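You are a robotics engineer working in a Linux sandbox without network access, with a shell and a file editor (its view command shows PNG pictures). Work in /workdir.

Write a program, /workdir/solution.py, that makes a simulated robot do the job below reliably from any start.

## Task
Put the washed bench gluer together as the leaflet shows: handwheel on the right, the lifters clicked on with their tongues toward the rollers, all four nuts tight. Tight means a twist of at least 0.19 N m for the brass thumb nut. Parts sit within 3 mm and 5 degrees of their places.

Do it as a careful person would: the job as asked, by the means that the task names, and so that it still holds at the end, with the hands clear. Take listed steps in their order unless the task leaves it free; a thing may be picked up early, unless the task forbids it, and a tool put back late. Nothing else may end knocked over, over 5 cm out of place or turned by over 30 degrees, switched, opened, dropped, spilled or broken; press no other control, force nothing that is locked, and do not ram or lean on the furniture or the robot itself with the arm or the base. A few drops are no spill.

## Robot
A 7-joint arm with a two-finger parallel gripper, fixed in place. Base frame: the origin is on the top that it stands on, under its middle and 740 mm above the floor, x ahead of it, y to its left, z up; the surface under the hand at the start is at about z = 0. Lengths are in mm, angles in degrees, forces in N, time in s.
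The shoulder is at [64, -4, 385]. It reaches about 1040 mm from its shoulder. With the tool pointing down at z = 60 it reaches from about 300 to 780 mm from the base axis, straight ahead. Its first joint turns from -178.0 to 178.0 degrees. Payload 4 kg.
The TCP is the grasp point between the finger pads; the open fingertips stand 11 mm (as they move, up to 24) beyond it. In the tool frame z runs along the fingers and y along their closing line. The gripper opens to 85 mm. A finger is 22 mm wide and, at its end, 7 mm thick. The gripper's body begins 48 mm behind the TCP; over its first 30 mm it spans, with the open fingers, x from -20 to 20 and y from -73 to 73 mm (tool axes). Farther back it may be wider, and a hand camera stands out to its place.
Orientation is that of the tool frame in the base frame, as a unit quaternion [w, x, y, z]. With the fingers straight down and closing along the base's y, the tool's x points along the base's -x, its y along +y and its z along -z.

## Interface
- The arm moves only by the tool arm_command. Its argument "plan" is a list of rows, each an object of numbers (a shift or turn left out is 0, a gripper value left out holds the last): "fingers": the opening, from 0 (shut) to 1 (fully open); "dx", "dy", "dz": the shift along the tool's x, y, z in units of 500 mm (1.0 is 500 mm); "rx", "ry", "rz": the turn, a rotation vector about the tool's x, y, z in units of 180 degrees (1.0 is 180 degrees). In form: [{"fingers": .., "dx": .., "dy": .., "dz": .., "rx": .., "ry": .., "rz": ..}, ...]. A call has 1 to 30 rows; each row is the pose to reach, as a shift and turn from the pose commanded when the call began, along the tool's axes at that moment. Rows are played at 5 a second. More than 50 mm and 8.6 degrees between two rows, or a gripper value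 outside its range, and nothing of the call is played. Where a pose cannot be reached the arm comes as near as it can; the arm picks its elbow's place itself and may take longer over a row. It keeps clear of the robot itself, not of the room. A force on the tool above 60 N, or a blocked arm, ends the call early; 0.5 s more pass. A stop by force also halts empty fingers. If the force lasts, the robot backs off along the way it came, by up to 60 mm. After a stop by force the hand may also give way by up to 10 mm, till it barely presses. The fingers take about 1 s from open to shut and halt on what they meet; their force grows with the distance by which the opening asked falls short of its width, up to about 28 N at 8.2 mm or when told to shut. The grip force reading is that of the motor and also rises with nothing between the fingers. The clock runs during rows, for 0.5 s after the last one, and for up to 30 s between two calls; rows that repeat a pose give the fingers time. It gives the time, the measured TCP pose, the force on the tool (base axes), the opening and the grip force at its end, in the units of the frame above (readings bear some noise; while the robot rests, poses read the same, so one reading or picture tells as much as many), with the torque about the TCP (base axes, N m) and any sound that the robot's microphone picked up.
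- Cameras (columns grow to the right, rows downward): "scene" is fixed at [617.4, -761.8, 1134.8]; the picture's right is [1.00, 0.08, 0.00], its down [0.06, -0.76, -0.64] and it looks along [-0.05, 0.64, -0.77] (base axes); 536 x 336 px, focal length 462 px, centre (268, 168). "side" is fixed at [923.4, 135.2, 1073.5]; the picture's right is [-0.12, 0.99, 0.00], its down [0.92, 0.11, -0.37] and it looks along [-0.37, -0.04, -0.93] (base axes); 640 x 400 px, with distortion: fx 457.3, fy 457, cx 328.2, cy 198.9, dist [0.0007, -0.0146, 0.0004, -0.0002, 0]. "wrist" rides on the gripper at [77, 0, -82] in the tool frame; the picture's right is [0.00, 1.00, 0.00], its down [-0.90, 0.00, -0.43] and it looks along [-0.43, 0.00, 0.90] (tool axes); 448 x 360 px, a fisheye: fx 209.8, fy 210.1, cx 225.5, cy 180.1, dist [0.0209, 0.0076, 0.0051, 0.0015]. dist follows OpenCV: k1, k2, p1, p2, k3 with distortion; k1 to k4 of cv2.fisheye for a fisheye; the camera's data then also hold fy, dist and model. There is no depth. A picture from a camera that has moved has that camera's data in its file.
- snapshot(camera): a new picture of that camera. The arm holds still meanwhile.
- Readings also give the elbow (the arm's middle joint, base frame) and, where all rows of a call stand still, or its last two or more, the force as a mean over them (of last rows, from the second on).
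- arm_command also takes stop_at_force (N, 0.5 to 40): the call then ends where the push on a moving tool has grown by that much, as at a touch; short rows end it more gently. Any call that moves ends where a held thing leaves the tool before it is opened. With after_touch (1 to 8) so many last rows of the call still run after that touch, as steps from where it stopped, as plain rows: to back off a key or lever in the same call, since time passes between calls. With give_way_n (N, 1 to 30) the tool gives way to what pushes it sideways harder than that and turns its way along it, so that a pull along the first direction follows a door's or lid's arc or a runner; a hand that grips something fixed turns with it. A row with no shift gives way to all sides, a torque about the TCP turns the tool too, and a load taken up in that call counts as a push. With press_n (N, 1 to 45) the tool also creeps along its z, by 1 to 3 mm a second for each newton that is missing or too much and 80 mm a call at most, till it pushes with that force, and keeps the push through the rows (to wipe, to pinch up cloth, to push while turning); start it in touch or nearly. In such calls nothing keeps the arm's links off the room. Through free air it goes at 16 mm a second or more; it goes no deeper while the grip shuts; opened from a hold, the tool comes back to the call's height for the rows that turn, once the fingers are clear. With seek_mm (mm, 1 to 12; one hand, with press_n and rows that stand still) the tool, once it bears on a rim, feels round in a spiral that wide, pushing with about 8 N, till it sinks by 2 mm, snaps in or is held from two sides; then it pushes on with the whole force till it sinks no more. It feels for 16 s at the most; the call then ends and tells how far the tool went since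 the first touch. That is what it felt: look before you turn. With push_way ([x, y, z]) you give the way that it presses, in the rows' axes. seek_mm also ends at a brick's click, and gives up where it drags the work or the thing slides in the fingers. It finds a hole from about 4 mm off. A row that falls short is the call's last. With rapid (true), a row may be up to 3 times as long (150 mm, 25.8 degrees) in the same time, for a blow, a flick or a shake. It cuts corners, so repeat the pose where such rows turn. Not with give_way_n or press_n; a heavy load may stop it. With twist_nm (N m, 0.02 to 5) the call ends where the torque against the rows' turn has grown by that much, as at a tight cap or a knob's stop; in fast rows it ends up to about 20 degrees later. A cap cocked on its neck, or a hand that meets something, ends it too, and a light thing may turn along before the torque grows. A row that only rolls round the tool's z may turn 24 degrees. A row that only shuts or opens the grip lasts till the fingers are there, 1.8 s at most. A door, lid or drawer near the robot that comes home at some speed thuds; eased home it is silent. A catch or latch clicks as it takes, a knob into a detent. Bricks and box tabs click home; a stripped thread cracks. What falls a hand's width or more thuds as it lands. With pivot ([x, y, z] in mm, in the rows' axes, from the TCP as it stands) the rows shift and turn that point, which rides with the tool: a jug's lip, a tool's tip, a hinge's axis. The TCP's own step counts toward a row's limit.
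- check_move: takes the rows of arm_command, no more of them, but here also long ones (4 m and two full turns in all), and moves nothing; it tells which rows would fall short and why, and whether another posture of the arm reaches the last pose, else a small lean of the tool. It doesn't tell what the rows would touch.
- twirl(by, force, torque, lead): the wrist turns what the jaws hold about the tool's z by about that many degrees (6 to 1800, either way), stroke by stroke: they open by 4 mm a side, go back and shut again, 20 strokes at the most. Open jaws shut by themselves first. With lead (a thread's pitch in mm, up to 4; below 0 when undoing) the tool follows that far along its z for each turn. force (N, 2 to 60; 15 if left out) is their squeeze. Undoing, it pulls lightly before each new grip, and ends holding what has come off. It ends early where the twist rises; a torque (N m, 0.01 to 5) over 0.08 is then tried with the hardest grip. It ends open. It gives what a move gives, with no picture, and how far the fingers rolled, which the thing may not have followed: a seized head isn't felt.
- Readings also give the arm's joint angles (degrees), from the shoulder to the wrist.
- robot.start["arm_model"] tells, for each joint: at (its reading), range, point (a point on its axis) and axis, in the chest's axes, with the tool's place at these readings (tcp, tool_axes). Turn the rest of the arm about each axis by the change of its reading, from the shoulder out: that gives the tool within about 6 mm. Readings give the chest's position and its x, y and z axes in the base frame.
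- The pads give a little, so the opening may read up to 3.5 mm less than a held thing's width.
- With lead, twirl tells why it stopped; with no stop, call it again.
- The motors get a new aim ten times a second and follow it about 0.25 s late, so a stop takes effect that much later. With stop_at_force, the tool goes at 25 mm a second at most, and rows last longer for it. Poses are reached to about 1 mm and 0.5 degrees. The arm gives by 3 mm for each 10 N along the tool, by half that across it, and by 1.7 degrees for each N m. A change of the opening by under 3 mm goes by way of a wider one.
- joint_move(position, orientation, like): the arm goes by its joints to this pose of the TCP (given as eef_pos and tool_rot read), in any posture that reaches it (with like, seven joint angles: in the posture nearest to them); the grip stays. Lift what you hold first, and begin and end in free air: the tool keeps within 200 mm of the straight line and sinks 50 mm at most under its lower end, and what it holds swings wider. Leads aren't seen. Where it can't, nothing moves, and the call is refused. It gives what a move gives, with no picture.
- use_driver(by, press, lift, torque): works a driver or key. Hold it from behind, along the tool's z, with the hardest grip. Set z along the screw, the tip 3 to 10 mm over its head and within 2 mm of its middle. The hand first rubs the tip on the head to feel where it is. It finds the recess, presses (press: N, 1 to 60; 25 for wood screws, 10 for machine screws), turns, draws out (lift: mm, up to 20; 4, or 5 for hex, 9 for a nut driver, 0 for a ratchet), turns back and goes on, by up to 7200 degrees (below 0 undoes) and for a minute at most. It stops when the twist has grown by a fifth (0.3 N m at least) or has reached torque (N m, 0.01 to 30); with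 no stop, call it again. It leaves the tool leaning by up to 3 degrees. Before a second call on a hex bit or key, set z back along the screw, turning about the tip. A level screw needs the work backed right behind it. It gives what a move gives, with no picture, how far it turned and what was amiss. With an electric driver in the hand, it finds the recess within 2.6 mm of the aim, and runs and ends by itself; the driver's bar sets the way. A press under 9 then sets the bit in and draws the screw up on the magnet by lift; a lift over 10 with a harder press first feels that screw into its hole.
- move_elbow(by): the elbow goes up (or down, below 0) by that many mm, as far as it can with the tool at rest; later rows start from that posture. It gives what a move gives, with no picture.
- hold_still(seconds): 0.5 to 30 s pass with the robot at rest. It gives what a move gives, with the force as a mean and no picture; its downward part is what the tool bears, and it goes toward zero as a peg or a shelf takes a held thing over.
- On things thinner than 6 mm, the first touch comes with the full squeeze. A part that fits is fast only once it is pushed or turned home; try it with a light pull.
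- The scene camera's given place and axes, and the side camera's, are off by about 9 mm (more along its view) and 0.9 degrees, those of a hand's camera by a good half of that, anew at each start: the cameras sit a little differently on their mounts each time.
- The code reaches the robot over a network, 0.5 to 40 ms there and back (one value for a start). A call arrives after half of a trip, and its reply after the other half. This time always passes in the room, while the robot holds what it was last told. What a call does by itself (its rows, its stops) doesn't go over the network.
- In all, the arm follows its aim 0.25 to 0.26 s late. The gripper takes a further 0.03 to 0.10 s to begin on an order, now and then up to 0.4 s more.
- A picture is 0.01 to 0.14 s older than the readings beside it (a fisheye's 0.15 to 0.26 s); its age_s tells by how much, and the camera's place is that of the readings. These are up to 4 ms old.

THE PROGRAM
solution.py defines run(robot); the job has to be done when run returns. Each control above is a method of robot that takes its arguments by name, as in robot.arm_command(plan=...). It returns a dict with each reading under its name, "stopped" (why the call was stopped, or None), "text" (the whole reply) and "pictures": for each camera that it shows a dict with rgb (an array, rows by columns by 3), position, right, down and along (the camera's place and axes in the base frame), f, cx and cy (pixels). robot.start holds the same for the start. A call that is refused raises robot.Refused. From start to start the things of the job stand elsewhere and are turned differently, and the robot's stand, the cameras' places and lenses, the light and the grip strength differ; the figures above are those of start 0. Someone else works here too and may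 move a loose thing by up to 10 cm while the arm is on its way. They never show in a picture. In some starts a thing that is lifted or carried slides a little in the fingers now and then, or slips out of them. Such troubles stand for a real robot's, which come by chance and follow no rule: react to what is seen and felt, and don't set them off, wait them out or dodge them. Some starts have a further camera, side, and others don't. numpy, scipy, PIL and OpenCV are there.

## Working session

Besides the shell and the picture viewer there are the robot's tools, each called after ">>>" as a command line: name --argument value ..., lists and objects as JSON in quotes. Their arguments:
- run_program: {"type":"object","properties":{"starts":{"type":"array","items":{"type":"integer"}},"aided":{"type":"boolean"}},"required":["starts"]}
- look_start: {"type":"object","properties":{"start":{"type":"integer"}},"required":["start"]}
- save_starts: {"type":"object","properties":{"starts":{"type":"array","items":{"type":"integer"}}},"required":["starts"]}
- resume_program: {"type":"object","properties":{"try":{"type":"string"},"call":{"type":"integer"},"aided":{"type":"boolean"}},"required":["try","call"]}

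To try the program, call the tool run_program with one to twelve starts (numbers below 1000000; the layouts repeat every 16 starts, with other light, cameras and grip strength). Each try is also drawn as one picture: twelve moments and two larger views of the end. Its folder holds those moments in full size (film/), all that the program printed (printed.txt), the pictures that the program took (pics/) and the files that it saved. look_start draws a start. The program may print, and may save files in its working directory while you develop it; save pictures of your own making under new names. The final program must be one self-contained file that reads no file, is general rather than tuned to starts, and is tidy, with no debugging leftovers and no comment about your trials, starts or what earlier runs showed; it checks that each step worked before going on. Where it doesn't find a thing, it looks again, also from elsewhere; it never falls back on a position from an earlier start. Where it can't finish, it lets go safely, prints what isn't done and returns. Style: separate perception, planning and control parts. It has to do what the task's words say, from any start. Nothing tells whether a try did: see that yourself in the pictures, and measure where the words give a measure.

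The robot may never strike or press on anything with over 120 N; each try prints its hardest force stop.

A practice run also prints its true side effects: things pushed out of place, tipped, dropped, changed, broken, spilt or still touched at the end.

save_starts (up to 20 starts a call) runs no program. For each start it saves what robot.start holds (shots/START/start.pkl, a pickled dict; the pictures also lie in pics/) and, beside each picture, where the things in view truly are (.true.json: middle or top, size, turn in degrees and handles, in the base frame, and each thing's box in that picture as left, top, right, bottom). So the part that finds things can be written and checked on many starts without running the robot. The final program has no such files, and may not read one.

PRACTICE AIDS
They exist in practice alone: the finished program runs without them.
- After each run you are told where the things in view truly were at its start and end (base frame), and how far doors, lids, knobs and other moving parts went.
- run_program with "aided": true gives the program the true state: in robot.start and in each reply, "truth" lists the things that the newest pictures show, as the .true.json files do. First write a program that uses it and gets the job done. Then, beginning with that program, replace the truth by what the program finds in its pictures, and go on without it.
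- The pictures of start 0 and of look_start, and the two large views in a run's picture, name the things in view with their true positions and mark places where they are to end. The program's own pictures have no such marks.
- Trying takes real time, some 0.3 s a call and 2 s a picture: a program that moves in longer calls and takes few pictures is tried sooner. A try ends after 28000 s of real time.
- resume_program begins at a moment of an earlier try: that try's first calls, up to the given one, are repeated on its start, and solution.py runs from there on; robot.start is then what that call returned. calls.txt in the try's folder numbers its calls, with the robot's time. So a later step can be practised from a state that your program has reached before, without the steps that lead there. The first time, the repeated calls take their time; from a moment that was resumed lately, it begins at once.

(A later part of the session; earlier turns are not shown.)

```bash
cd /workdir && cat $(ls -d runs/* | tail -1)/log.txt | cut -c1-430
```

```text
[133] RESTORED (np.float64(0.22360679774997896), '/workdir/runs/015_start1/c_0133_done1.pkl')
[138] hover sheet lifter [402.12 430.05  12.07] moved 0.79 0.87 score 0.9
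[142] grip 0.0 14.0 off [-0.13  0.32 -0.25] force [ 0.4 -0.2 -0.5]
[148] TROUBLE the fingers missed the sheet lifter
[152] hover sheet lifter [269.86 473.48  12.05] moved 1.34 0.11 score 0.87
[158] grip 13.9 14.0 off [ 1.04 -0.42 -0.44] force [ 0.3 -0.1 -0.9]
[161]    fit 0.69 0.78 [-0.85 -0.   -0.  ] [ 0.  0. -0.]
[161]    fit 0.78 0.79 [-0.15 -0.   -0.74] [ 0.    1.46 -0.  ]
[161] held 0.78 w 13.9 force [ 0.3  0.1 -0.1]
[165]    fit 0.71 0.73 [-0.05 -0.   -0.  ] [ 0.  0. -0.]
[165]    fit 0.73 0.76 [ 1.82 -0.   -1.89] [ 0.   3.4 -0. ]
[165] held 0.73 w 13.9 force [-0.6  0.4  0.1]
[165] frame refit [0.37 0.09 0.  ] -0.01
[168] CHECKPOINT over2
[168] start [ 0.14 -0.35 18.96] ang 0.15 F [-0.5 -0.3  0.2]
   [169] arm_comm 11 {'stop_at_force': 5.0} t=241.9 p=[365.1, 265.1, 99.8] f=[-0.4, -0.4, 1.4] m=[-0.02, 0.03, 0.01] w=13.9 q7=45 stopped in row 7: TOUCHong as the tool got
[169] down [ 0.21 -0.28 10.3 ] ang 0.35 F [0.4 0.4 1.4]
   [170] arm_comm 3 {'press_n': 15.0, 'push_way': [0.0070538833868642944, 0.004273140928627944, 0.9999659909195755], 'seek_mm': 3.0} t=248.4 p=[364.9, 263.9, 89.8] f=[-0.7, 1.7, 1.4] m=[-0.01, -0.06, 0.05] w=13.9 q7=44 the tool went since the first touch: [-0.1, -1.4, -9.7] | heard: snap | stopped in row 3: it sank and bears again, or is held from two sides; the commanded pose is now the measured one
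[170] seek [0.37 0.54 0.43] ang 0.72 F [ 0.69 -1.7   1.4 ]
   [171] arm_comm 9 {'stop_at_force': 3.0} t=249.9 p=[365.3, 263.7, 91.0] f=[-0.2, -0.9, 1.4] m=[0.01, 0.0, 0.01] w=13.9 q7=45 heard: pop | stopped in row 5: TOUCHong as the tool got
[171] pull [-0.03  0.74  1.63] ang 0.72 F [0.21 0.9  1.4 ]
[177] verify [ 0.23 -0.12  2.02] 0.66 0.93 0.73
[178] CHECKPOINT done2
[182] hover sheet lifter [404.32 495.44  12.06] moved 0.78 0.39 score 0.92
[188] grip 13.9 14.0 off [-0.38 -0.78  0.47] force [ 0.4 -0.3  0. ]
[191]    fit 0.85 0.88 [ 0.54 -0.   -0.  ] [-0.  0. -0.]
[191]    fit 0.88 0.86 [ 1.19 -0.   -0.8 ] [-0.    0.83  0.  ]
[191] held 0.88 w 13.9 force [0.  0.6 0. ]
[195]    fit 0.82 0.86 [-0.39 -0.   -0.  ] [ 0.  0. -0.]
[195]    fit 0.86 0.86 [ 0.72 -0.   -1.51] [ 0.    0.24 -0.  ]
[195] held 0.86 w 13.9 force [ 0.6 -0.1 -0.2]
[195] frame refit [ 0.41  0.38 -0.  ] -0.01
[199] CHECKPOINT over3
[199] start [ 0.42  0.66 18.5 ] ang 0.55 F [-0.1 -0.4 -0.2]
   [200] arm_comm 11 {'stop_at_force': 5.0} t=290.1 p=[407.1, 261.6, 88.6] f=[-1.8, -1.8, -2.6] m=[0.07, -0.06, -0.03] w=13.9 q7=50 heard: snap | stopped in row 11: TOUCHong as the tool got
[200] down [0.11 0.74 0.36] ang 0.11 F [ 1.81  1.79 -2.6 ]
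   [201] arm_comm 9 {'stop_at_force': 3.0} t=291.5 p=[407.0, 261.7, 88.6] f=[-1.1, -0.6, -1.2] m=[0.01, -0.01, -0.04] w=13.9 q7=50 stopped in row 4: TOUCHong as the tool got
[201] pull [0.11 0.72 0.32] ang 0.19 F [ 1.1   0.59 -1.2 ]
[207] verify [ 0.35 -0.03  2.  ] 1.52 0.92 0.63
[208] CHECKPOINT done3
[212] hover sheet lifter [452.6  475.05  11.95] moved 0.48 0.34 score 0.88
[217] grip 13.9 14.0 off [0.67 0.04 0.87] force [0.1 0.2 0.5]
[220]    fit 0.27 0.46 [0.85 0.   0.  ] [ 0. -0. -0.]
[220]    fit 0.46 0.48 [-0.64  0.    2.04] [ 0.    0.12 -0.  ]
[220] held 0.46 w 13.9 force [ 0.3 -0.8 -0.7]
[225]    fit 0.88 0.91 [0.16 0.   0.  ] [ 0.  0. -0.]
[225]    fit 0.91 0.91 [-0.46  0.    0.84] [ 0.  -0.1 -0. ]
[225] held 0.91 w 13.9 force [-0.5 -0.1 -0.5]
[225] frame refit [ 0.52 -0.36  0.  ] -0.04
[228] CHECKPOINT over4
[228] start [-0.    0.12 18.38] ang 0.29 F [ 0.5 -0.   0.4]
   [229] arm_comm 11 {'stop_at_force': 5.0} t=330.7 p=[322.9, 260.2, 91.6] f=[0.7, 0.6, -2.5] m=[0.0, 0.01, 0.0] w=13.9 q7=-117 heard: snap | stopped in row 11: TOUCHong as the tool got
[229] down [ 0.45 -0.6   1.29] ang 0.4 F [-0.7 -0.6 -2.5]
   [230] arm_comm 9 {'stop_at_force': 3.0} t=333.0 p=[323.3, 260.1, 96.4] f=[0.2, 0.7, -0.1] m=[0.02, 0.0, 0.01] w=13.9 q7=-117 heard: pop
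[230] pull [ 0.01 -0.54  6.12] ang 0.43 F [-0.2 -0.7 -0.1]
[236] verify [ 0.62 -0.27  2.33] 0.81 0.86 0.6
[237] CHECKPOINT done4
[243] hover feed table [308.11 220.98  14.67] moved 0.98 0.38 score 0.81
[247] grip 8.0 6.5 off [0.16 0.   0.67] force [ 0.2 -0.8  0.6]
[250]    fit 0.15 0.18 [ 0.56 -0.    0.  ] [ 0.  0. -0.]
[250]    fit 0.18 0.22 [-0.11 -0.    1.68] [ 0.    0.74 -0.  ]
[250] held 0.18 w 9.4 force [-1.5 -0.5 -3.2]
[250] TROUBLE the feed table is not in the fingers as it was taken
   [252] arm_comm 19 {'stop_at_force': 15.0} t=366.7 p=[258.6, 217.0, 137.8] f=[0.1, 0.0, 0.5] m=[-0.02, -0.04, -0.01] w=0.3 q7=15 stopped in row 13: the held thing left the tool; the commanded pose is now the measured one
[261] hover feed table [291.31 225.73  14.56] moved 0.4 0.18 score 0.87
[267] grip 8.1 6.5 off [ 0.29  0.44 -0.36] force [0.8 0.  1. ]
[270]    fit 0.57 0.75 [-0.75 -0.    0.  ] [ 0.  0. -0.]
[270]    fit 0.75 0.76 [-0.84 -0.    0.06] [ 0.    0.76 -0.  ]
[270] held 0.75 w 8.1 force [-0.2 -1.5 -0.7]
[275]    fit 0.76 0.79 [-0.05  0.    0.  ] [ 0.  0. -0.]
[275]    fit 0.79 0.81 [-0.19  0.    0.14] [ 0.    1.02 -0.  ]
[275] held 0.79 w 8.1 force [ 0.2  1.1 -1.3]
[275] frame refit [-0.32  0.28  0.  ] 0.1
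[279] CHECKPOINT over5
[279] start [-0.31  0.65 13.16] ang 0.42 F [ 0.1  0.1 -1.4]
   [280] arm_comm 9 {'stop_at_force': 5.0} t=402.4 p=[412.9, 361.6, 94.4] f=[0.4, -1.0, 0.4] m=[-0.02, 0.02, -0.01] w=8.1 q7=43 stopped in row 9: TOUCHong as the tool got
[280] down [-0.46  0.27  0.58] ang 0.06 F [-0.39  1.    0.4 ]
[286] verify [-0.33  0.09 -0.11] 0.43 0.79 0.75
[287] CHECKPOINT done5
[291] hover bearing block [510.18 413.88  16.74] moved 0.63 0.27 score 0.95
[295] grip 16.0 15.8 off [-0.51 -0.18 -0.52] force [-1.2 -1.2 -0.1]
[298]    fit 0.92 0.95 [ 0.07 -0.   -0.  ] [-0. -0. -0.]
[298]    fit 0.95 0.96 [ 0.4  -0.   -0.61] [-0.   -0.35 -0.  ]
[298] held 0.95 w 16.0 force [-0.3  0.8  0.2]
[302]    fit 0.92 0.95 [-0.16 -0.   -0.  ] [ 0. -0. -0.]
[302]    fit 0.95 0.96 [-0.03 -0.   -0.15] [ 0.    0.03 -0.  ]
[302] held 0.95 w 16.0 force [ 0.2  0.7 -0.6]
[302] frame refit [0.18 0.35 0.  ] 0.13
[306] CHECKPOINT over6
[306] start [-0.08  0.26 67.03] ang 0.41 F [ 0.2 -0.6 -0.8]
   [307] arm_comm 18 {'stop_at_force': 5.0} t=440.3 p=[443.0, 310.5, 126.2] f=[-0.7, 0.2, -0.8] m=[-0.06, -0.01, -0.02] w=16.0 q7=49 
   [308] arm_comm 18 {'stop_at_force': 5.0} t=444.6 p=[442.8, 310.9, 93.0] f=[-0.9, -1.8, 0.1] m=[-0.05, 0.02, -0.02] w=16.0 q7=50 stopped in row 18: TOUCHong as the tool got
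[308] down [ 0.01  0.22 -0.58] ang 0.24 F [0.91 1.79 0.1 ]
[314] verify [0.33 2.15 2.6 ] 3.14 0.8 0.76
[315] CHECKPOINT done6
[319] hover bearing block [-72.54 357.78  16.86] moved 0.72 0.51 score 0.93
[325] grip 70.2 69.6 off [-0.13  0.03  0.79] force [-0.1 -0.3  3.9]
[328]    fit 0.86 0.87 [-0.26  0.    0.  ] [ 0. -0. -0.]
[328]    fit 0.87 0.88 [-0.65  0.    0.42] [ 0.   -0.14 -0.  ]
[328] held 0.87 w 70.2 force [ 0.7 -0.5 -1. ]
   [332] arm_comm 11 {'stop_at_force': 2.5} t=479.8 p=[6.8, 471.9, 30.2] f=[-0.1, 0.1, 0.2] m=[-0.02, 0.02, -0.02] w=70.2 q7=-47 stopped in row 9: TOUCHong as the tool got
[332] put down at 0.44 [-0.1  0.1  0.2]
[339] hover bearing block [  4.7  471.44  17.02] moved 1.33 0.09 score 0.94
[344] grip 15.8 15.8 off [0.05 0.41 0.44] force [-0.5  0.5  0.2]
[347]    fit 0.91 0.93 [-0.14 -0.   -0.  ] [ 0. -0. -0.]
[347]    fit 0.93 0.94 [-0.07 -0.   -0.16] [ 0.   -0.41 -0.  ]
[347] held 0.93 w 15.8 force [ 0.9 -0.3 -0.3]
[351]    fit 0.93 0.95 [-0.24 -0.    0.  ] [ 0.  0. -0.]
[351]    fit 0.95 0.95 [-0.54 -0.    0.44] [ 0.   -0.17 -0.  ]
[351] held 0.95 w 15.8 force [ 0.4  0.1 -0.1]
[351] frame refit [ 0.35 -0.07  0.  ] 0.1
[353] CHECKPOINT over7
[353] start [ 0.42  0.04 66.6 ] ang 0.18 F [-0.  -0.7 -0.7]
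   [354] arm_comm 18 {'stop_at_force': 5.0} t=512.6 p=[287.2, 309.9, 128.2] f=[-0.9, 0.0, -0.7] m=[0.0, 0.01, 0.01] w=15.8 q7=29 
   [355] arm_comm 18 {'stop_at_force': 5.0} t=516.9 p=[286.4, 309.5, 96.2] f=[-0.7, -0.6, 0.2] m=[0.0, 0.03, -0.01] w=15.8 q7=28 stopped in row 18: TOUCHong as the tool got
[355] down [0.41 0.14 0.  ] ang 0.26 F [0.7 0.6 0.2]
[361] verify [ 0.92  0.51 -1.1 ] 1.06 0.76 0.56
[362] CHECKPOINT done7
[366] hover feed roller [579.64 228.    24.08] moved 1.3 0.14 score 0.86
[371] grip 23.8 24.0 off [0.5  0.65 0.19] force [ 0.2 -0.2  0.2]
[374]    fit 0.81 0.82 [ 0.51 -0.   -0.  ] [-0. -0. -0.]
[374]    fit 0.82 0.85 [ 0.23 -0.   -0.68] [ 0.   -1.09 -0.  ]
[374] held 0.82 w 23.8 force [ 0.2 -0.2 -1.2]
[378]    fit 0.77 0.8 [ 0.1 -0.  -0. ] [-0.  0. -0.]
[378]    fit 0.8 0.8 [ 0.16 -0.    0.02] [-0.    0.11 -0.  ]
[378] held 0.8 w 23.8 force [ 0.  -0.4 -1.1]
[378] frame refit [ 0.13 -0.05  0.  ] 0.09
[380] CHECKPOINT over8
[380] start [-0.17 -0.49 13.16] ang 0.19 F [ 0.   0.1 -2.1]
   [381] arm_comm 9 {'stop_at_force': 5.0} t=554.2 p=[363.7, 309.2, 95.9] f=[-1.2, -0.4, -2.0] m=[0.03, 0.04, -0.01] w=23.8 q7=-28 stopped in row 9: TOUCHong as the tool got
[381] down [0.07 0.61 0.06] ang 0.28 F [ 1.2   0.39 -2.  ]
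[387] verify [-0.04 -0.63 -0.57] 1.12 0.85 0.7
[388] CHECKPOINT done8
[392] hover top strap [169.9  335.33   5.71] moved 1.43 0.15 score 0.94
[398] grip 70.3 69.8 off [-0.6  -0.8   0.52] force [ 0.   1.3 -0.5]
[401]    fit 0.85 0.88 [-0.07 -0.    0.  ] [ 0. -0. -0.]
[401]    fit 0.88 0.85 [-1.45 -0.    1.7 ] [-0.   -1.65  0.  ]
[401] held 0.88 w 70.3 force [ 0.1 -0.9 -0.9]
[405]    fit 0.91 0.93 [ 0.07 -0.    0.  ] [-0. -0.  0.]
[405]    fit 0.93 0.9 [-1.65 -0.    2.03] [-0.  -1.6  0. ]
[405] held 0.93 w 70.3 force [ 0.  -0.1 -1.3]
[405] frame refit [ 0.1   0.52 -0.  ] 0.08
[409] CHECKPOINT over9
[409] start [ 0.47 -0.4  33.64] ang 0.29 F [ 0.4  0.1 -1.2]
   [410] arm_comm 19 {'stop_at_force': 5.0} t=593.9 p=[443.8, 310.2, 106.9] f=[-0.7, 0.2, 0.0] m=[-0.02, 0.01, 0.01] w=70.3 q7=-24 stopped in row 19: TOUCHong as the tool got
[410] down [-0.4   0.23 -0.05] ang 0.22 F [ 0.7 -0.2  0. ]
[416] verify [ 0.37  0.46 -1.13] 0.24 0.71 0.71
[417] CHECKPOINT done9
[421] hover top strap [ -0.3  330.26   5.95] moved 0.63 0.81 score 0.89
[426] grip 16.2 15.8 off [ 0.56 -0.56 -0.4 ] force [-0.2  0.2  0.1]
[429]    fit 0.85 0.91 [-0.6 -0.   0. ] [-0.  0. -0.]
[429]    fit 0.91 0.93 [-0.92 -0.    0.42] [-0.   0.1 -0. ]
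[429] held 0.91 w 16.2 force [ 1.  -0.4 -0.1]
   [433] arm_comm 11 {'stop_at_force': 2.5} t=626.2 p=[3.7, 475.7, 28.2] f=[-1.0, 1.1, 0.3] m=[-0.03, -0.03, -0.01] w=16.2 q7=-10 stopped in row 10: TOUCHong as the tool got
[433] put down at 0.0 [-1.   1.1  0.3]
[441] hover top strap [  3.7  473.23   5.83] moved 0.93 0.53 score 0.68
[446] grip 69.9 69.8 off [-0.08 -0.57  0.1 ] force [ 0.4  0.5 -1.3]
[449]    fit 0.81 0.87 [-0.1  0.   0. ] [ 0. -0. -0.]
[449]    fit 0.87 0.94 [-2.64  0.    2.73] [ 0.   -3.51 -0.  ]
[449] held 0.87 w 69.9 force [-0.2 -0.3 -1. ]
[455]    fit 0.81 0.91 [-0.23 -0.    0.  ] [ 0. -0. -0.]
[455]    fit 0.91 0.89 [-2.27 -0.    2.37] [ 0.   -3.12 -0.  ]
[455] held 0.91 w 69.9 force [-0.2 -0.4 -0.5]
[455] frame refit [-0.07 -0.42 -0.  ] 0.02
[459] CHECKPOINT over10
[459] start [ 0.33 -0.1  33.37] ang 0.33 F [ 0.   0.3 -1. ]
   [460] arm_comm 19 {'stop_at_force': 5.0} t=667.5 p=[287.7, 309.1, 106.7] f=[0.5, 0.4, 0.4] m=[-0.02, 0.02, 0.0] w=69.9 q7=-36 stopped in row 19: TOUCHong as the tool got
[460] down [-0.51  0.14  0.26] ang 0.47 F [-0.5 -0.4  0.4]
[466] verify [-0.09  0.13 -0.94] 1.37 0.72 0.67
[467] CHECKPOINT done10
[471] hover thumb nut [341.1  428.9    5.94] moved 1.16 0.0 score 0.91
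[476] grip 24.6 24.2 off [0.37 0.01 0.09] force [-0.7 -0.4  1.9]
[479]    fit 0.71 0.73 [ 0.15 -0.    0.  ] [-0. -0. -0.]
[479]    fit 0.73 0.75 [-1.04 -0.    1.63] [-0.   -3.81 -0.  ]
[479] held 0.73 w 24.6 force [-0.2  0.8  0. ]
[485]    fit 0.7 0.76 [-0.58 -0.    0.  ] [-0.  0. -0.]
[485]    fit 0.76 0.8 [-1.65 -0.    1.64] [ 0.    1.18 -0.  ]
[485] held 0.76 w 24.6 force [-0.6  0.7 -1.4]
[485] frame refit [0.25 0.39 0.  ] -0.03
[488] CHECKPOINT over11
```

```bash
cd /workdir; ls; ls src dev runs; cat build.sh; wc -l src/* dev/*.py
```

```text
build.sh
dev
pics
runs
shots
solution.py
src
start0
v
dev:
base.py
c1.py
core.py
core0.py
e1.py
e2.py
e3.py
e4.py
e5.py
e6.py
f1.py
f2.py
f3.py
f4.py
f5.py
f6.py
f7.py
f8.py
frame.pkl
m.py
rec.py
stats.pkl
t1.py
t2.py
t3.py
t4.py
t5.py
t6.py
t7.py
t8.py
t9.py
vw.py

runs:
002_start1
003_start0
004_start0
005_start0
006_start0
007_start0
008_start1
008_start3
008_start4
009_start1
009_start4
010_start0
010_start1
010_start2
010_start3
010_start4
010_start5
010_start6
010_start7
011_start11
011_start12
011_start13
011_start14
011_start15
011_start6
011_start9
012_start0
013_start0
014_start0
015_start1
016_start1

src:
a_head.py
b_shape.py
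c_parts.py
d_percep.py
e_find.py
f_scene.py
g_plan.py
h_grasp.py
i_control.py
j_eyes.py
k_job.py
#!/bin/bash
# build.sh [dev files...]
cd /workdir; cat src/*.py "$@" > solution.py; python -c "import ast;ast.parse(open('solution.py').read())" && wc -l solution.py
    83 src/a_head.py
   132 src/b_shape.py
   206 src/c_parts.py
   231 src/d_percep.py
   210 src/e_find.py
    53 src/f_scene.py
   138 src/g_plan.py
   181 src/h_grasp.py
   119 src/i_control.py
   106 src/j_eyes.py
   141 src/k_job.py
    60 dev/base.py
    15 dev/c1.py
    66 dev/core.py
    76 dev/core0.py
    16 dev/e1.py
    30 dev/e2.py
    36 dev/e3.py
    25 dev/e4.py
    42 dev/e5.py
    64 dev/e6.py
    17 dev/f1.py
    12 dev/f2.py
    19 dev/f3.py
    11 dev/f4.py
    41 dev/f5.py
     6 dev/f6.py
    29 dev/f7.py
    12 dev/f8.py
     5 dev/m.py
    76 dev/rec.py
    11 dev/t1.py
     9 dev/t2.py
     6 dev/t3.py
    20 dev/t4.py
     9 dev/t5.py
    22 dev/t6.py
    15 dev/t7.py
    36 dev/t8.py
     8 dev/t9.py
    34 dev/vw.py
  2428 total
```

```bash
cd /workdir; cat src/a_head.py src/b_shape.py src/c_parts.py
```

```text
"""Puts the bench gluer together: trough, glue roller, lifters, feed table, blocks, feed roller, straps, nuts.

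Lengths are in mm.  A pose is a 4 x 4 matrix.  The file has four parts: models, perception, planning, control.
"""
import contextlib
import functools
import itertools

import cv2
import numpy as np
from scipy.optimize import least_squares
from scipy.spatial import cKDTree
from scipy.spatial.transform import Rotation

X, Y, Z = np.eye(3)


def unit(v):
    v = np.asarray(v, float)
    return v / (np.linalg.norm(v, axis=-1, keepdims=True) + 1e-12)


def turn(rotvec):
    return cv2.Rodrigues(np.asarray(rotvec, float))[0]


def turn_about(axis, degrees):
    return turn(np.asarray(axis, float) * np.radians(degrees))


def rotvec_of(R):
    return Rotation.from_matrix(R).as_rotvec()


def pose(p=(0, 0, 0), R=None):
    T = np.eye(4)
    T[:3, 3] = p
    if R is not None:
        T[:3, :3] = R
    return T


def flat_pose(x, y, z=0.0, yaw=0.0):
    return pose((x, y, z), turn_about(Z, yaw))


def inverse(T):
    return pose(-T[:3, :3].T @ T[:3, 3], T[:3, :3].T)


def apply(T, P):
    return np.asarray(P, float) @ T[:3, :3].T + T[:3, 3]


def shifted(T, d):
    return pose(T[:3, 3] + d, T[:3, :3])


def yaw_of(T):
    return np.degrees(np.arctan2(T[1, 0], T[0, 0]))


def angle_between(A, B):
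    return np.degrees(np.linalg.norm(rotvec_of(A[:3, :3].T @ B[:3, :3])))


def distance(A, B):
    return np.linalg.norm(A[:3, 3] - B[:3, 3])


def degrees_apart(u, v):
    return np.degrees(np.arccos(np.clip(u @ v, -1, 1)))


def between(A, B, t):
    """The pose a share t of the way from A to B."""
    R = A[:3, :3] @ turn(t * rotvec_of(A[:3, :3].T @ B[:3, :3]))
    return pose((1 - t) * A[:3, 3] + t * B[:3, 3], R)


def ramp(x, low, high):
    return np.clip((x - low) / (high - low), 0, 1)


# ====================================================================== models

class Box:
    """A convex solid with eight corners, indexed by their side in x, y and z."""

    def __init__(self, xs, ys, zs, paint="grey", corners=None):
        self.paint = paint
        c = np.array(list(itertools.product(sorted(xs), sorted(ys), sorted(zs))), float)
        self.corners = c if corners is None else corners(c)
        grid = self.corners.reshape(2, 2, 2, 3)
        self.faces = [np.moveaxis(grid, a, 0)[s] for a in range(3) for s in (0, 1)]
        middle = self.corners.mean(0)
        normals = unit([np.cross(f[1, 1] - f[0, 0], f[1, 0] - f[0, 1]) for f in self.faces])
        centres = np.array([f.mean((0, 1)) for f in self.faces])
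        self.normals = normals * np.sign(((centres - middle) * normals).sum(1))[:, None]
        self.offsets = (centres * self.normals).sum(1)
        self.wire = np.vstack([self.corners] + [P for P, _ in self.edges(25.0)])

    def edges(self, step):
        grid = self.corners.reshape(2, 2, 2, 3)
        for axis in range(3):
            first, last = np.moveaxis(grid, axis, 0).reshape(2, 4, 3)
            for a, b in zip(first, last):
                n = int(np.linalg.norm(b - a) / step + 0.37)
                if n:
                    yield a + (np.arange(n)[:, None] + 0.5) / n * (b - a), np.tile(unit(b - a), (n, 1))

    def skin(self, step):
        for f, normal in zip(self.faces, self.normals):
            n, m = (max(1, int(np.linalg.norm(e - f[0, 0]) / step + 0.6)) for e in (f[1, 0], f[0, 1]))
            u, v = (g.reshape(-1, 1) for g in np.meshgrid((np.arange(n) + 0.5) / n, (np.arange(m) + 0.5) / m))
            P = (1 - u) * ((1 - v) * f[0, 0] + v * f[0, 1]) + u * ((1 - v) * f[1, 0] + v * f[1, 1])
            yield P, np.tile(normal, (len(P), 1))


class Rod:
    """A cylinder along one of the model's axes."""

    def __init__(self, axis, through, span, radius, paint="steel"):
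        self.paint, self.radius = paint, radius
        self.axis, self.u, self.v = np.roll(np.eye(3), -axis, 0)
        base = np.insert(np.array(through, float), axis, 0.0)
        self.ends = np.array([base + s * self.axis for s in sorted(span)])
        ring = self.ring(12)
        self.normals = np.vstack([ring, -self.axis, self.axis])
        self.offsets = np.r_[ring @ base + 0.966 * radius, -min(span), max(span)]
        self.corners = self.wire = np.vstack([e + radius * ring for e in self.ends])

    def ring(self, n):
        a = np.arange(n)[:, None] * 2 * np.pi / n
        return np.cos(a) * self.u + np.sin(a) * self.v

    def stations(self, step):
        n = max(1, int(np.linalg.norm(self.ends[1] - self.ends[0]) / step + 0.37))
        return self.ends[0] + (np.arange(n)[:, None] + 0.5) / n * (self.ends[1] - self.ends[0])

    def edges(self, step):
        ring = self.ring(max(12, int(2 * np.pi * self.radius / step + 0.37)))
        for end in self.ends:
            yield end + self.radius * ring, np.cross(self.axis, ring)

    def outline(self, eye, step):
        """The two lines along which the mantle is seen edge-on from eye."""
        off = eye - self.ends[0]
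        off = off - (off @ self.axis) * self.axis
        c = min(self.radius / (np.linalg.norm(off) + 1e-9), 0.99)
        toward = unit(off)
        P = self.stations(step)
        for side in (1, -1):
            n = c * toward + side * np.sqrt(1 - c * c) * np.cross(self.axis, toward)
            yield P + self.radius * n, np.tile(self.axis, (len(P), 1))

    def skin(self, step):
        ring = self.ring(max(8, int(2 * np.pi * self.radius / step)))
        for p in self.stations(step):
            yield p + self.radius * ring, ring
        for end, sign in zip(self.ends, (-1, 1)):
            yield end + 0.7 * self.radius * ring, np.tile(sign * self.axis, (len(ring), 1))


class Shape:
    """A rigid thing: convex solids, and upright bores as (x, y, z of both mouths, radius)."""

    def __init__(self, solids, bores=(), step=3.0):
        self.solids, self.step = solids, step
        width = max(len(s.offsets) for s in solids)
        pick = [np.minimum(np.arange(width), len(s.offsets) - 1) for s in solids]
        self.normals = np.array([s.normals[i] for s, i in zip(solids, pick)])
        self.offsets = np.array([s.offsets[i] for s, i in zip(solids, pick)])
        self.corners = np.vstack([s.corners for s in solids])
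        self.low, self.high = self.corners.min(0), self.corners.max(0)
        self.radius = np.linalg.norm(self.corners, axis=1).max()
        P, T = (np.vstack(a) for a in zip(*[e for s in solids for e in s.edges(step)]))
        keep = self.on_crease(P, T)
        mouths = [e for x, y, zs, r in bores for e in Rod(2, (x, y), zs, r).edges(step)]
        self.points = np.vstack([P[keep]] + [e[0] for e in mouths])
        self.tangents = np.vstack([T[keep]] + [e[1] for e in mouths])
        skins = [(P, N, [s.paint] * len(P)) for s in solids for P, N in s.skin(1.5 * step)]
        P, N, paint = (np.concatenate(a) for a in zip(*skins))
        keep = self.clearance(P + 0.3 * N) > 0.1
        for x, y, _, r in bores:
            keep &= np.hypot(P[:, 0] - x, P[:, 1] - y) > r + 1.0
        self.skin, self.skin_normals, self.paint = P[keep], N[keep], paint[keep]
        self.hull = np.vstack([self.skin, self.points, self.corners])

    def clearance(self, P):
        """A lower bound of each point's distance from the shape; below 0 inside it."""
        d = (P @ self.normals.reshape(-1, 3).T).reshape(len(P), *self.offsets.shape) - self.offsets
        return d.max(2).min(1)

    def on_crease(self, P, T):
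        """Tells true edges from seams where solids meet flush or lie inside each other."""
        u = unit(np.cross(T, np.eye(3)[np.abs(T).argmin(1)]))
        v = np.cross(T, u)
        angles = (np.arange(8) + 0.5) * np.pi / 4
        inside = sum(self.clearance(P + 0.25 * (np.cos(a) * u + np.sin(a) * v)) < 0 for a in angles)
        return (inside != 4) & (inside < 8)

    def edges(self, eye):
        lines = [e for s in self.solids if isinstance(s, Rod) for e in s.outline(eye, self.step)]
        return np.vstack([self.points] + [e[0] for e in lines]), np.vstack([self.tangents] + [e[1] for e in lines])

    def hides(self, eye, P, grow=-0.15):
        """Which points lie behind or in the shape, seen from eye."""
        gap = self.offsets + grow - self.normals @ eye
        rate = ((P - eye) @ self.normals.reshape(-1, 3).T).reshape(len(P), *gap.shape)
        t = gap / np.where(np.abs(rate) < 1e-9, 1e-9, rate)
        enter = np.where(rate <= -1e-9, t, 0.0).max(2)
        leave = np.where(rate > -1e-9, t, 1.0).min(2)
        return (np.maximum(enter, 0.0) < np.minimum(leave, 1.0)).any(1)


def frame_shape():
    """Origin on the bench under the rollers' axis; x to the right, y to the back."""
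    solids = [Box((-107, 107), (-73.2, 57.3), (0, 10.4)), Box((-75, 75), (41, 49), (42.5, 57.8))]
    for k in (1, -1):
        wall = (70 * k, 85.8 * k)
        solids += [Box(wall, (-40.2, 53.8), (10.4, 43)), Box(wall, (-40.2, -5.5), (43, 52)),
                   Box(wall, (5.5, 53.8), (43, 52)), Box(wall, (-71.8, -40.2), (10.4, 63)),
                   Rod(2, (78 * k, -56), (63, 72), 2.9), Box((-60, 60), (29.3 * k, 32.2 * k), (10.4, 16.5))]
        solids += [Rod(2, (78 * k, y), (52, 115), 3.8) for y in (-26, 26)]
        solids += [Box((x + 7.9 * k, x + 11.4 * k), (38.3, 51.5), (43, 62)) for x in (-42, 0, 42)]
    return Shape(solids, step=3.5)


def leaflet_shape():
    def sheet(foot):
        return Box((-215, 215), (0, 1), (0, 265), "paper",
                   lambda c: c + np.where(c[:, 2:] > 0, 55, foot) * Y)
    return Shape([sheet(-96), sheet(96)], step=9.0)


def trough_shape():
    walls = [Box((-68.4, 68.4), (28 * k, 26 * k), (2, 28)) for k in (1, -1)]
    ends = [Box((68.4 * k, 66.4 * k), (-26, 26), (2, 28)) for k in (1, -1)]
    shape = Shape([Box((-68.4, 68.4), (-28, 28), (0, 2))] + walls + ends)
    straight = (np.abs(shape.points[:, :2]) < (62, 22)).any(1)
    shape.points, shape.tangents = shape.points[straight], shape.tangents[straight]
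    return shape


def roller_shape(radius, collar, shaft, paint, wheel=()):
    return Shape([Rod(0, (0, 0), (-59.6, 59.6), radius, paint), Rod(0, (0, 0), (-68.4, 68.4), collar),
                  Rod(0, (0, 0), (-89.5, 89.5), shaft), *wheel])


def lifter_shape():
    def taper(c):
        c[:, 2] = np.where(c[:, 1] < -20, np.where(c[:, 2] > 18, 18.8, 18.0), c[:, 2])
        return c
    legs = [Box((-7, 7), (4 * k, 10 * k), (0, 10.5), "white") for k in (1, -1)]
    return Shape([Box((-7, 7), (-10, 10), (10.5, 24), "white"), *legs,
                  Box((-5, 5), (-31, -10), (14, 21.3), "white", taper)], step=1.5)


def table_shape():
    fences = [Box((44.7 * k, 51.2 * k), (-16, 25.5), (5.3, 18.8)) for k in (1, -1)]
    plate = [Box((-86.8, 86.8), (-16, 14.8), (0, 5.3)), Box((-61.8, 61.8), (14.8, 38.8), (0, 5.3))]
    return Shape(plate + fences, [(x, 0, (0, 5.3), 3.4) for x in (-78, 78)])


def block_shape():
    halves = [Box((-7.9, 7.9), (4.2 * k, 34.8 * k), (25, 34), "blue") for k in (1, -1)]
    return Shape([Box((-7.9, 7.9), (-34.8, 34.8), (0, 25), "blue"), *halves],
                 [(0, y, (0, 34), 4.5) for y in (-26, 26)], 2.0)


def strap_shape():
    return Shape([Box((-7.9, 7.9), (-34.9, 34.9), (0, 11.9), "black")],
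                 [(0, y, (0, 11.9), 4.5) for y in (-26, 26)], 2.0)


def nut_shape():
    return Shape([Rod(2, (0, 0), (0, 12), 12.1, "brass")], [(0, 0, (0, 12), 4.3)], 2.0)


def rest_shape(inner, outer, half, height, bar, bar_height):
    cheeks = [Box((inner * k, outer * k), (-half, half), (0, height), "wood") for k in (1, -1)]
    return Shape(cheeks + [Box((-inner, inner), (-bar, bar), (0, bar_height), "wood")])


def fingertip(opening):
    """How far the fingertips stand beyond the TCP; they swing forward as they shut."""
    return np.sqrt(57.5 ** 2 - (opening / 2 - 5.5) ** 2) - 33.0


def hand_solids(opening):
    """The gripper and its camera in the tool frame."""
    tip, half = fingertip(opening), opening / 2
    solids = []
    for k in (1, -1):
        def link(thickness, near, far):
            def lean(c):
                back = c[:, 2] < tip - 60
                c[back, 1] = k * np.where(np.abs(c[back, 1]) > half + 10, far, 5)
                return c
            return Box((-thickness, thickness), (k * half, k * near), (-72, tip - 44), corners=lean)
        solids += [Box((-11, 11), (k * half, k * (half + 7.5)), (tip - 38, tip)),
                   Box((-7.5, 7.5), (k * (half + 7.5), k * (half + 14.5)), (tip - 44, tip - 6)),
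                   Box((-15, 15), (k * half, k * (half + 17)), (tip - 46, tip - 38)),
                   link(19.5, half + 22, 34), link(14, half + 34, 66 + 0.07 * opening),
                   Box((-19.5, 19.5), (0, k * (66 + 0.09 * opening)), (-100, -72))]
    return solids + [Box((-32, 32), (-30, 30), (-85, -50)), Box((-58, 40), (-44, 44), (-135, -80)),
                     Box((40, 103), (-17, 17), (-135, -84)), Box((-48, 48), (-48, 48), (-300, -135))]


@functools.lru_cache(maxsize=None)
def _hand_shape(opening):
    return Shape(hand_solids(opening), step=8.0)


def hand_shape(opening):
    return _hand_shape(int(round(opening)))


class Grip:
    """Two opposite faces to hold: the closing axis, the box between the faces, and how deep the pads must reach."""

    def __init__(self, axis, low, high, cost=0.0, shifts=(0,), least=6.0):
        self.axis, self.cost, self.shifts, self.least = np.eye(3)[axis], cost, shifts, least
        self.centre, self.half = np.add(low, high) / 2, np.subtract(high, low) / 2
        self.width = 2 * self.half[axis]


class Kind:
    """A sort of thing: its shape and paint, the turns that leave it the same, how it may lie and be held."""

    def __init__(self, name, shape, paint, count=1, twins=(), spin=None, heights=(0.0,), falls=(), grips=()):
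        self.name, self.shape, self.paint, self.count = name, shape, paint, count
        self.spin, self.heights, self.grips = spin, heights, grips
        self.middle = (shape.low + shape.high) / 2 if spin is None else (shape.low + shape.high) / 2 * Z
        self.twins = [np.eye(4)] + [self.turned(axis, 180) for axis in twins]
        self.turns_alike = spin is Z or any(axis is Z for axis in twins)
        self.lies = [pose((*-self.middle[:2], heights[0]))] + [self.lying(self.turned(*fall)) for fall in falls]

    def turned(self, axis, degrees):
        return pose(self.middle, turn_about(axis, degrees)) @ pose(-self.middle)

    def lying(self, T):
        """T, shifted so that the thing rests on the bench with its middle over the origin."""
        return shifted(T, (*-self.middle[:2], -apply(T, self.shape.corners)[:, 2].min()))


FRAME = Kind("frame", frame_shape(), "grey")
LEAFLET = Kind("leaflet", leaflet_shape(), "paper")
ROLLER_REST = Kind("roller rest", rest_shape(70, 86, 54, 28, 7, 10), "wood", twins=[Z])
TABLE_REST = Kind("feed table rest", rest_shape(30, 40, 38, 12, 7, 8), "wood", twins=[Z])
TROUGH = Kind("glue trough", trough_shape(), "grey", twins=[Z], falls=[(X, 90), (X, 180)],
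              grips=[Grip(1, (-60, y - 1, 2.5), (60, y + 1, 28), 0, (0, -20, 20), 14) for y in (-27, 27)]
              + [Grip(0, (x - 1, -24, 2.5), (x + 1, 24, 28), 6, least=16) for x in (-67.4, 67.4)]
              + [Grip(1, (-60, -28, 0), (60, 28, 28), 1, (0, -20, 20), 10)])
GLUE_ROLLER = Kind("glue roller", roller_shape(20, 8, 4.9, "brass", [Rod(0, (0, 0), (89, 101), 20.2, "black")]),
                   "brass", spin=X, heights=(25.0, 20.0),
                   grips=[Grip(1, (-55, -20, -12.5), (59, 20, 12.5), 0, (0, -12, 12), 18)])
LIFTER = Kind("sheet lifter", lifter_shape(), "white", 3, falls=[(Y, 90), (Y, -90), (Y, 180), (X, -90)],
              grips=[Grip(0, (-7, -10, 0), (7, 10, 24), 0, (0, -3, 3, -6, 6)), Grip(1, (-5, -31, 8), (5, 10, 24), 8, least=9),
                     Grip(2, (-7, -10, 0), (7, 10, 24), 2)])
TABLE = Kind("feed table", table_shape(), "grey", heights=(12.0, 0.0), falls=[(Y, 180)],
             grips=[Grip(1, (-28, -16, -8), (28, 38.8, 5.3), least=4)]
             + [Grip(0, (x - 3.25, -16, 4.3), (x + 3.25, 25.5, 18.8), 1, (0, -8, 8), 9) for x in (-47.95, 47.95)])
BLOCK = Kind("bearing block", block_shape(), "blue", 2, twins=[Z], falls=[(Y, 90), (Y, 180), (X, 90)],
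             grips=[Grip(0, (-7.9, -35, 0), (7.9, 35, 34), 0, (0, -18, 18), 11), Grip(1, (-8, -34.8, 0), (8, 34.8, 34), 3),
                    Grip(2, (-8, -35, 0), (8, 35, 34), 3)])
FEED_ROLLER = Kind("feed roller", roller_shape(12, 7, 4, "red"), "red", twins=[Z], spin=X, heights=(24.0, 12.0),
                   grips=[Grip(1, (-59, -12, -12), (59, 12, 12), 0, (0, -15, 15), 16)])
STRAP = Kind("top strap", strap_shape(), "black", 2, twins=[Z, X, Y], falls=[(Y, 90)],
             grips=[Grip(0, (-7.9, -35, 0), (7.9, 35, 11.9), 0, (0, -18, 18)), Grip(1, (-8, -34.9, 0), (8, 34.9, 11.9), 3),
                    Grip(2, (-7.9, -35, 0), (7.9, 35, 11.9), 3)])
NUT = Kind("thumb nut", nut_shape(), "brass", 4, twins=[X], spin=Z, falls=[(X, 90)],
           grips=[Grip(1, (-12, -12.1, 0), (12, 12.1, 12)), Grip(2, (-12, -12, 0), (12, 12, 12), 3, least=10)])
PARTS = (TROUGH, GLUE_ROLLER, LIFTER, TABLE, BLOCK, FEED_ROLLER, STRAP, NUT)
STAND = Kind("robot stand", Shape([Box((-128, 128), (-128, 228), (0, 102)),
                                   Rod(2, (-70, 175), (102, 900), 45), Rod(2, (60, 0), (102, 440), 55)], step=9.0), "")


class Seat:
    """A part's place on the frame, how far above it the part first meets its guides, and how far the tool may lean."""

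    def __init__(self, kind, place, entry, lean):
        self.kind, self.place, self.entry, self.lean = kind, pose(place), entry, lean


SEATS = ([Seat(TROUGH, (0, 0, 10.4), 42, 25), Seat(GLUE_ROLLER, (0, 0, 48), 9, 35)]
         + [Seat(LIFTER, (x, 45, 47.5), 14.5, 0) for x in (0, -42, 42)] + [Seat(TABLE, (0, -56, 63), 9, 20)]
         + [Seat(BLOCK, (x, 0, 52), 63, 0) for x in (-78, 78)] + [Seat(FEED_ROLLER, (0, 0, 81), 9, 35)]
         + [Seat(STRAP, (x, 0, 86), 29, 0) for x in (-78, 78)]
         + [Seat(NUT, (x, y, 98), 17, 0) for x, y in ((-78, 26), (78, -26), (78, 26), (-78, -26))])


class Thing:
    """One thing of a kind at a pose in the base frame, with how well a view bears it out."""

    def __init__(self, kind, T, score=1.0, view=None):
        self.kind, self.T, self.score, self.view = kind, T, score, view
        self.shape = kind.shape

    @property
    def middle(self):
        return apply(self.T, self.kind.middle)


def gap(shape, T, thing, horizon):
    """The least distance between a shape at T and a thing, up to horizon."""
    into = inverse(thing.T) @ T
    if np.linalg.norm(into[:3, 3]) > shape.radius + thing.shape.radius + horizon:
        return horizon
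    low, high = thing.shape.low - horizon, thing.shape.high + horizon
    corners = apply(into, shape.corners)
    if (corners.min(0) > high).any() or (corners.max(0) < low).any():
        return horizon
    P = apply(into, shape.hull)
    P = P[((P > low) & (P < high)).all(1)]
    if not len(P):
        return horizon
    Q = apply(inverse(into), thing.shape.hull)
    Q = Q[((Q > shape.low - horizon) & (Q < shape.high + horizon)).all(1)]
    return min(thing.shape.clearance(P).min(), shape.clearance(Q).min(initial=horizon))
```

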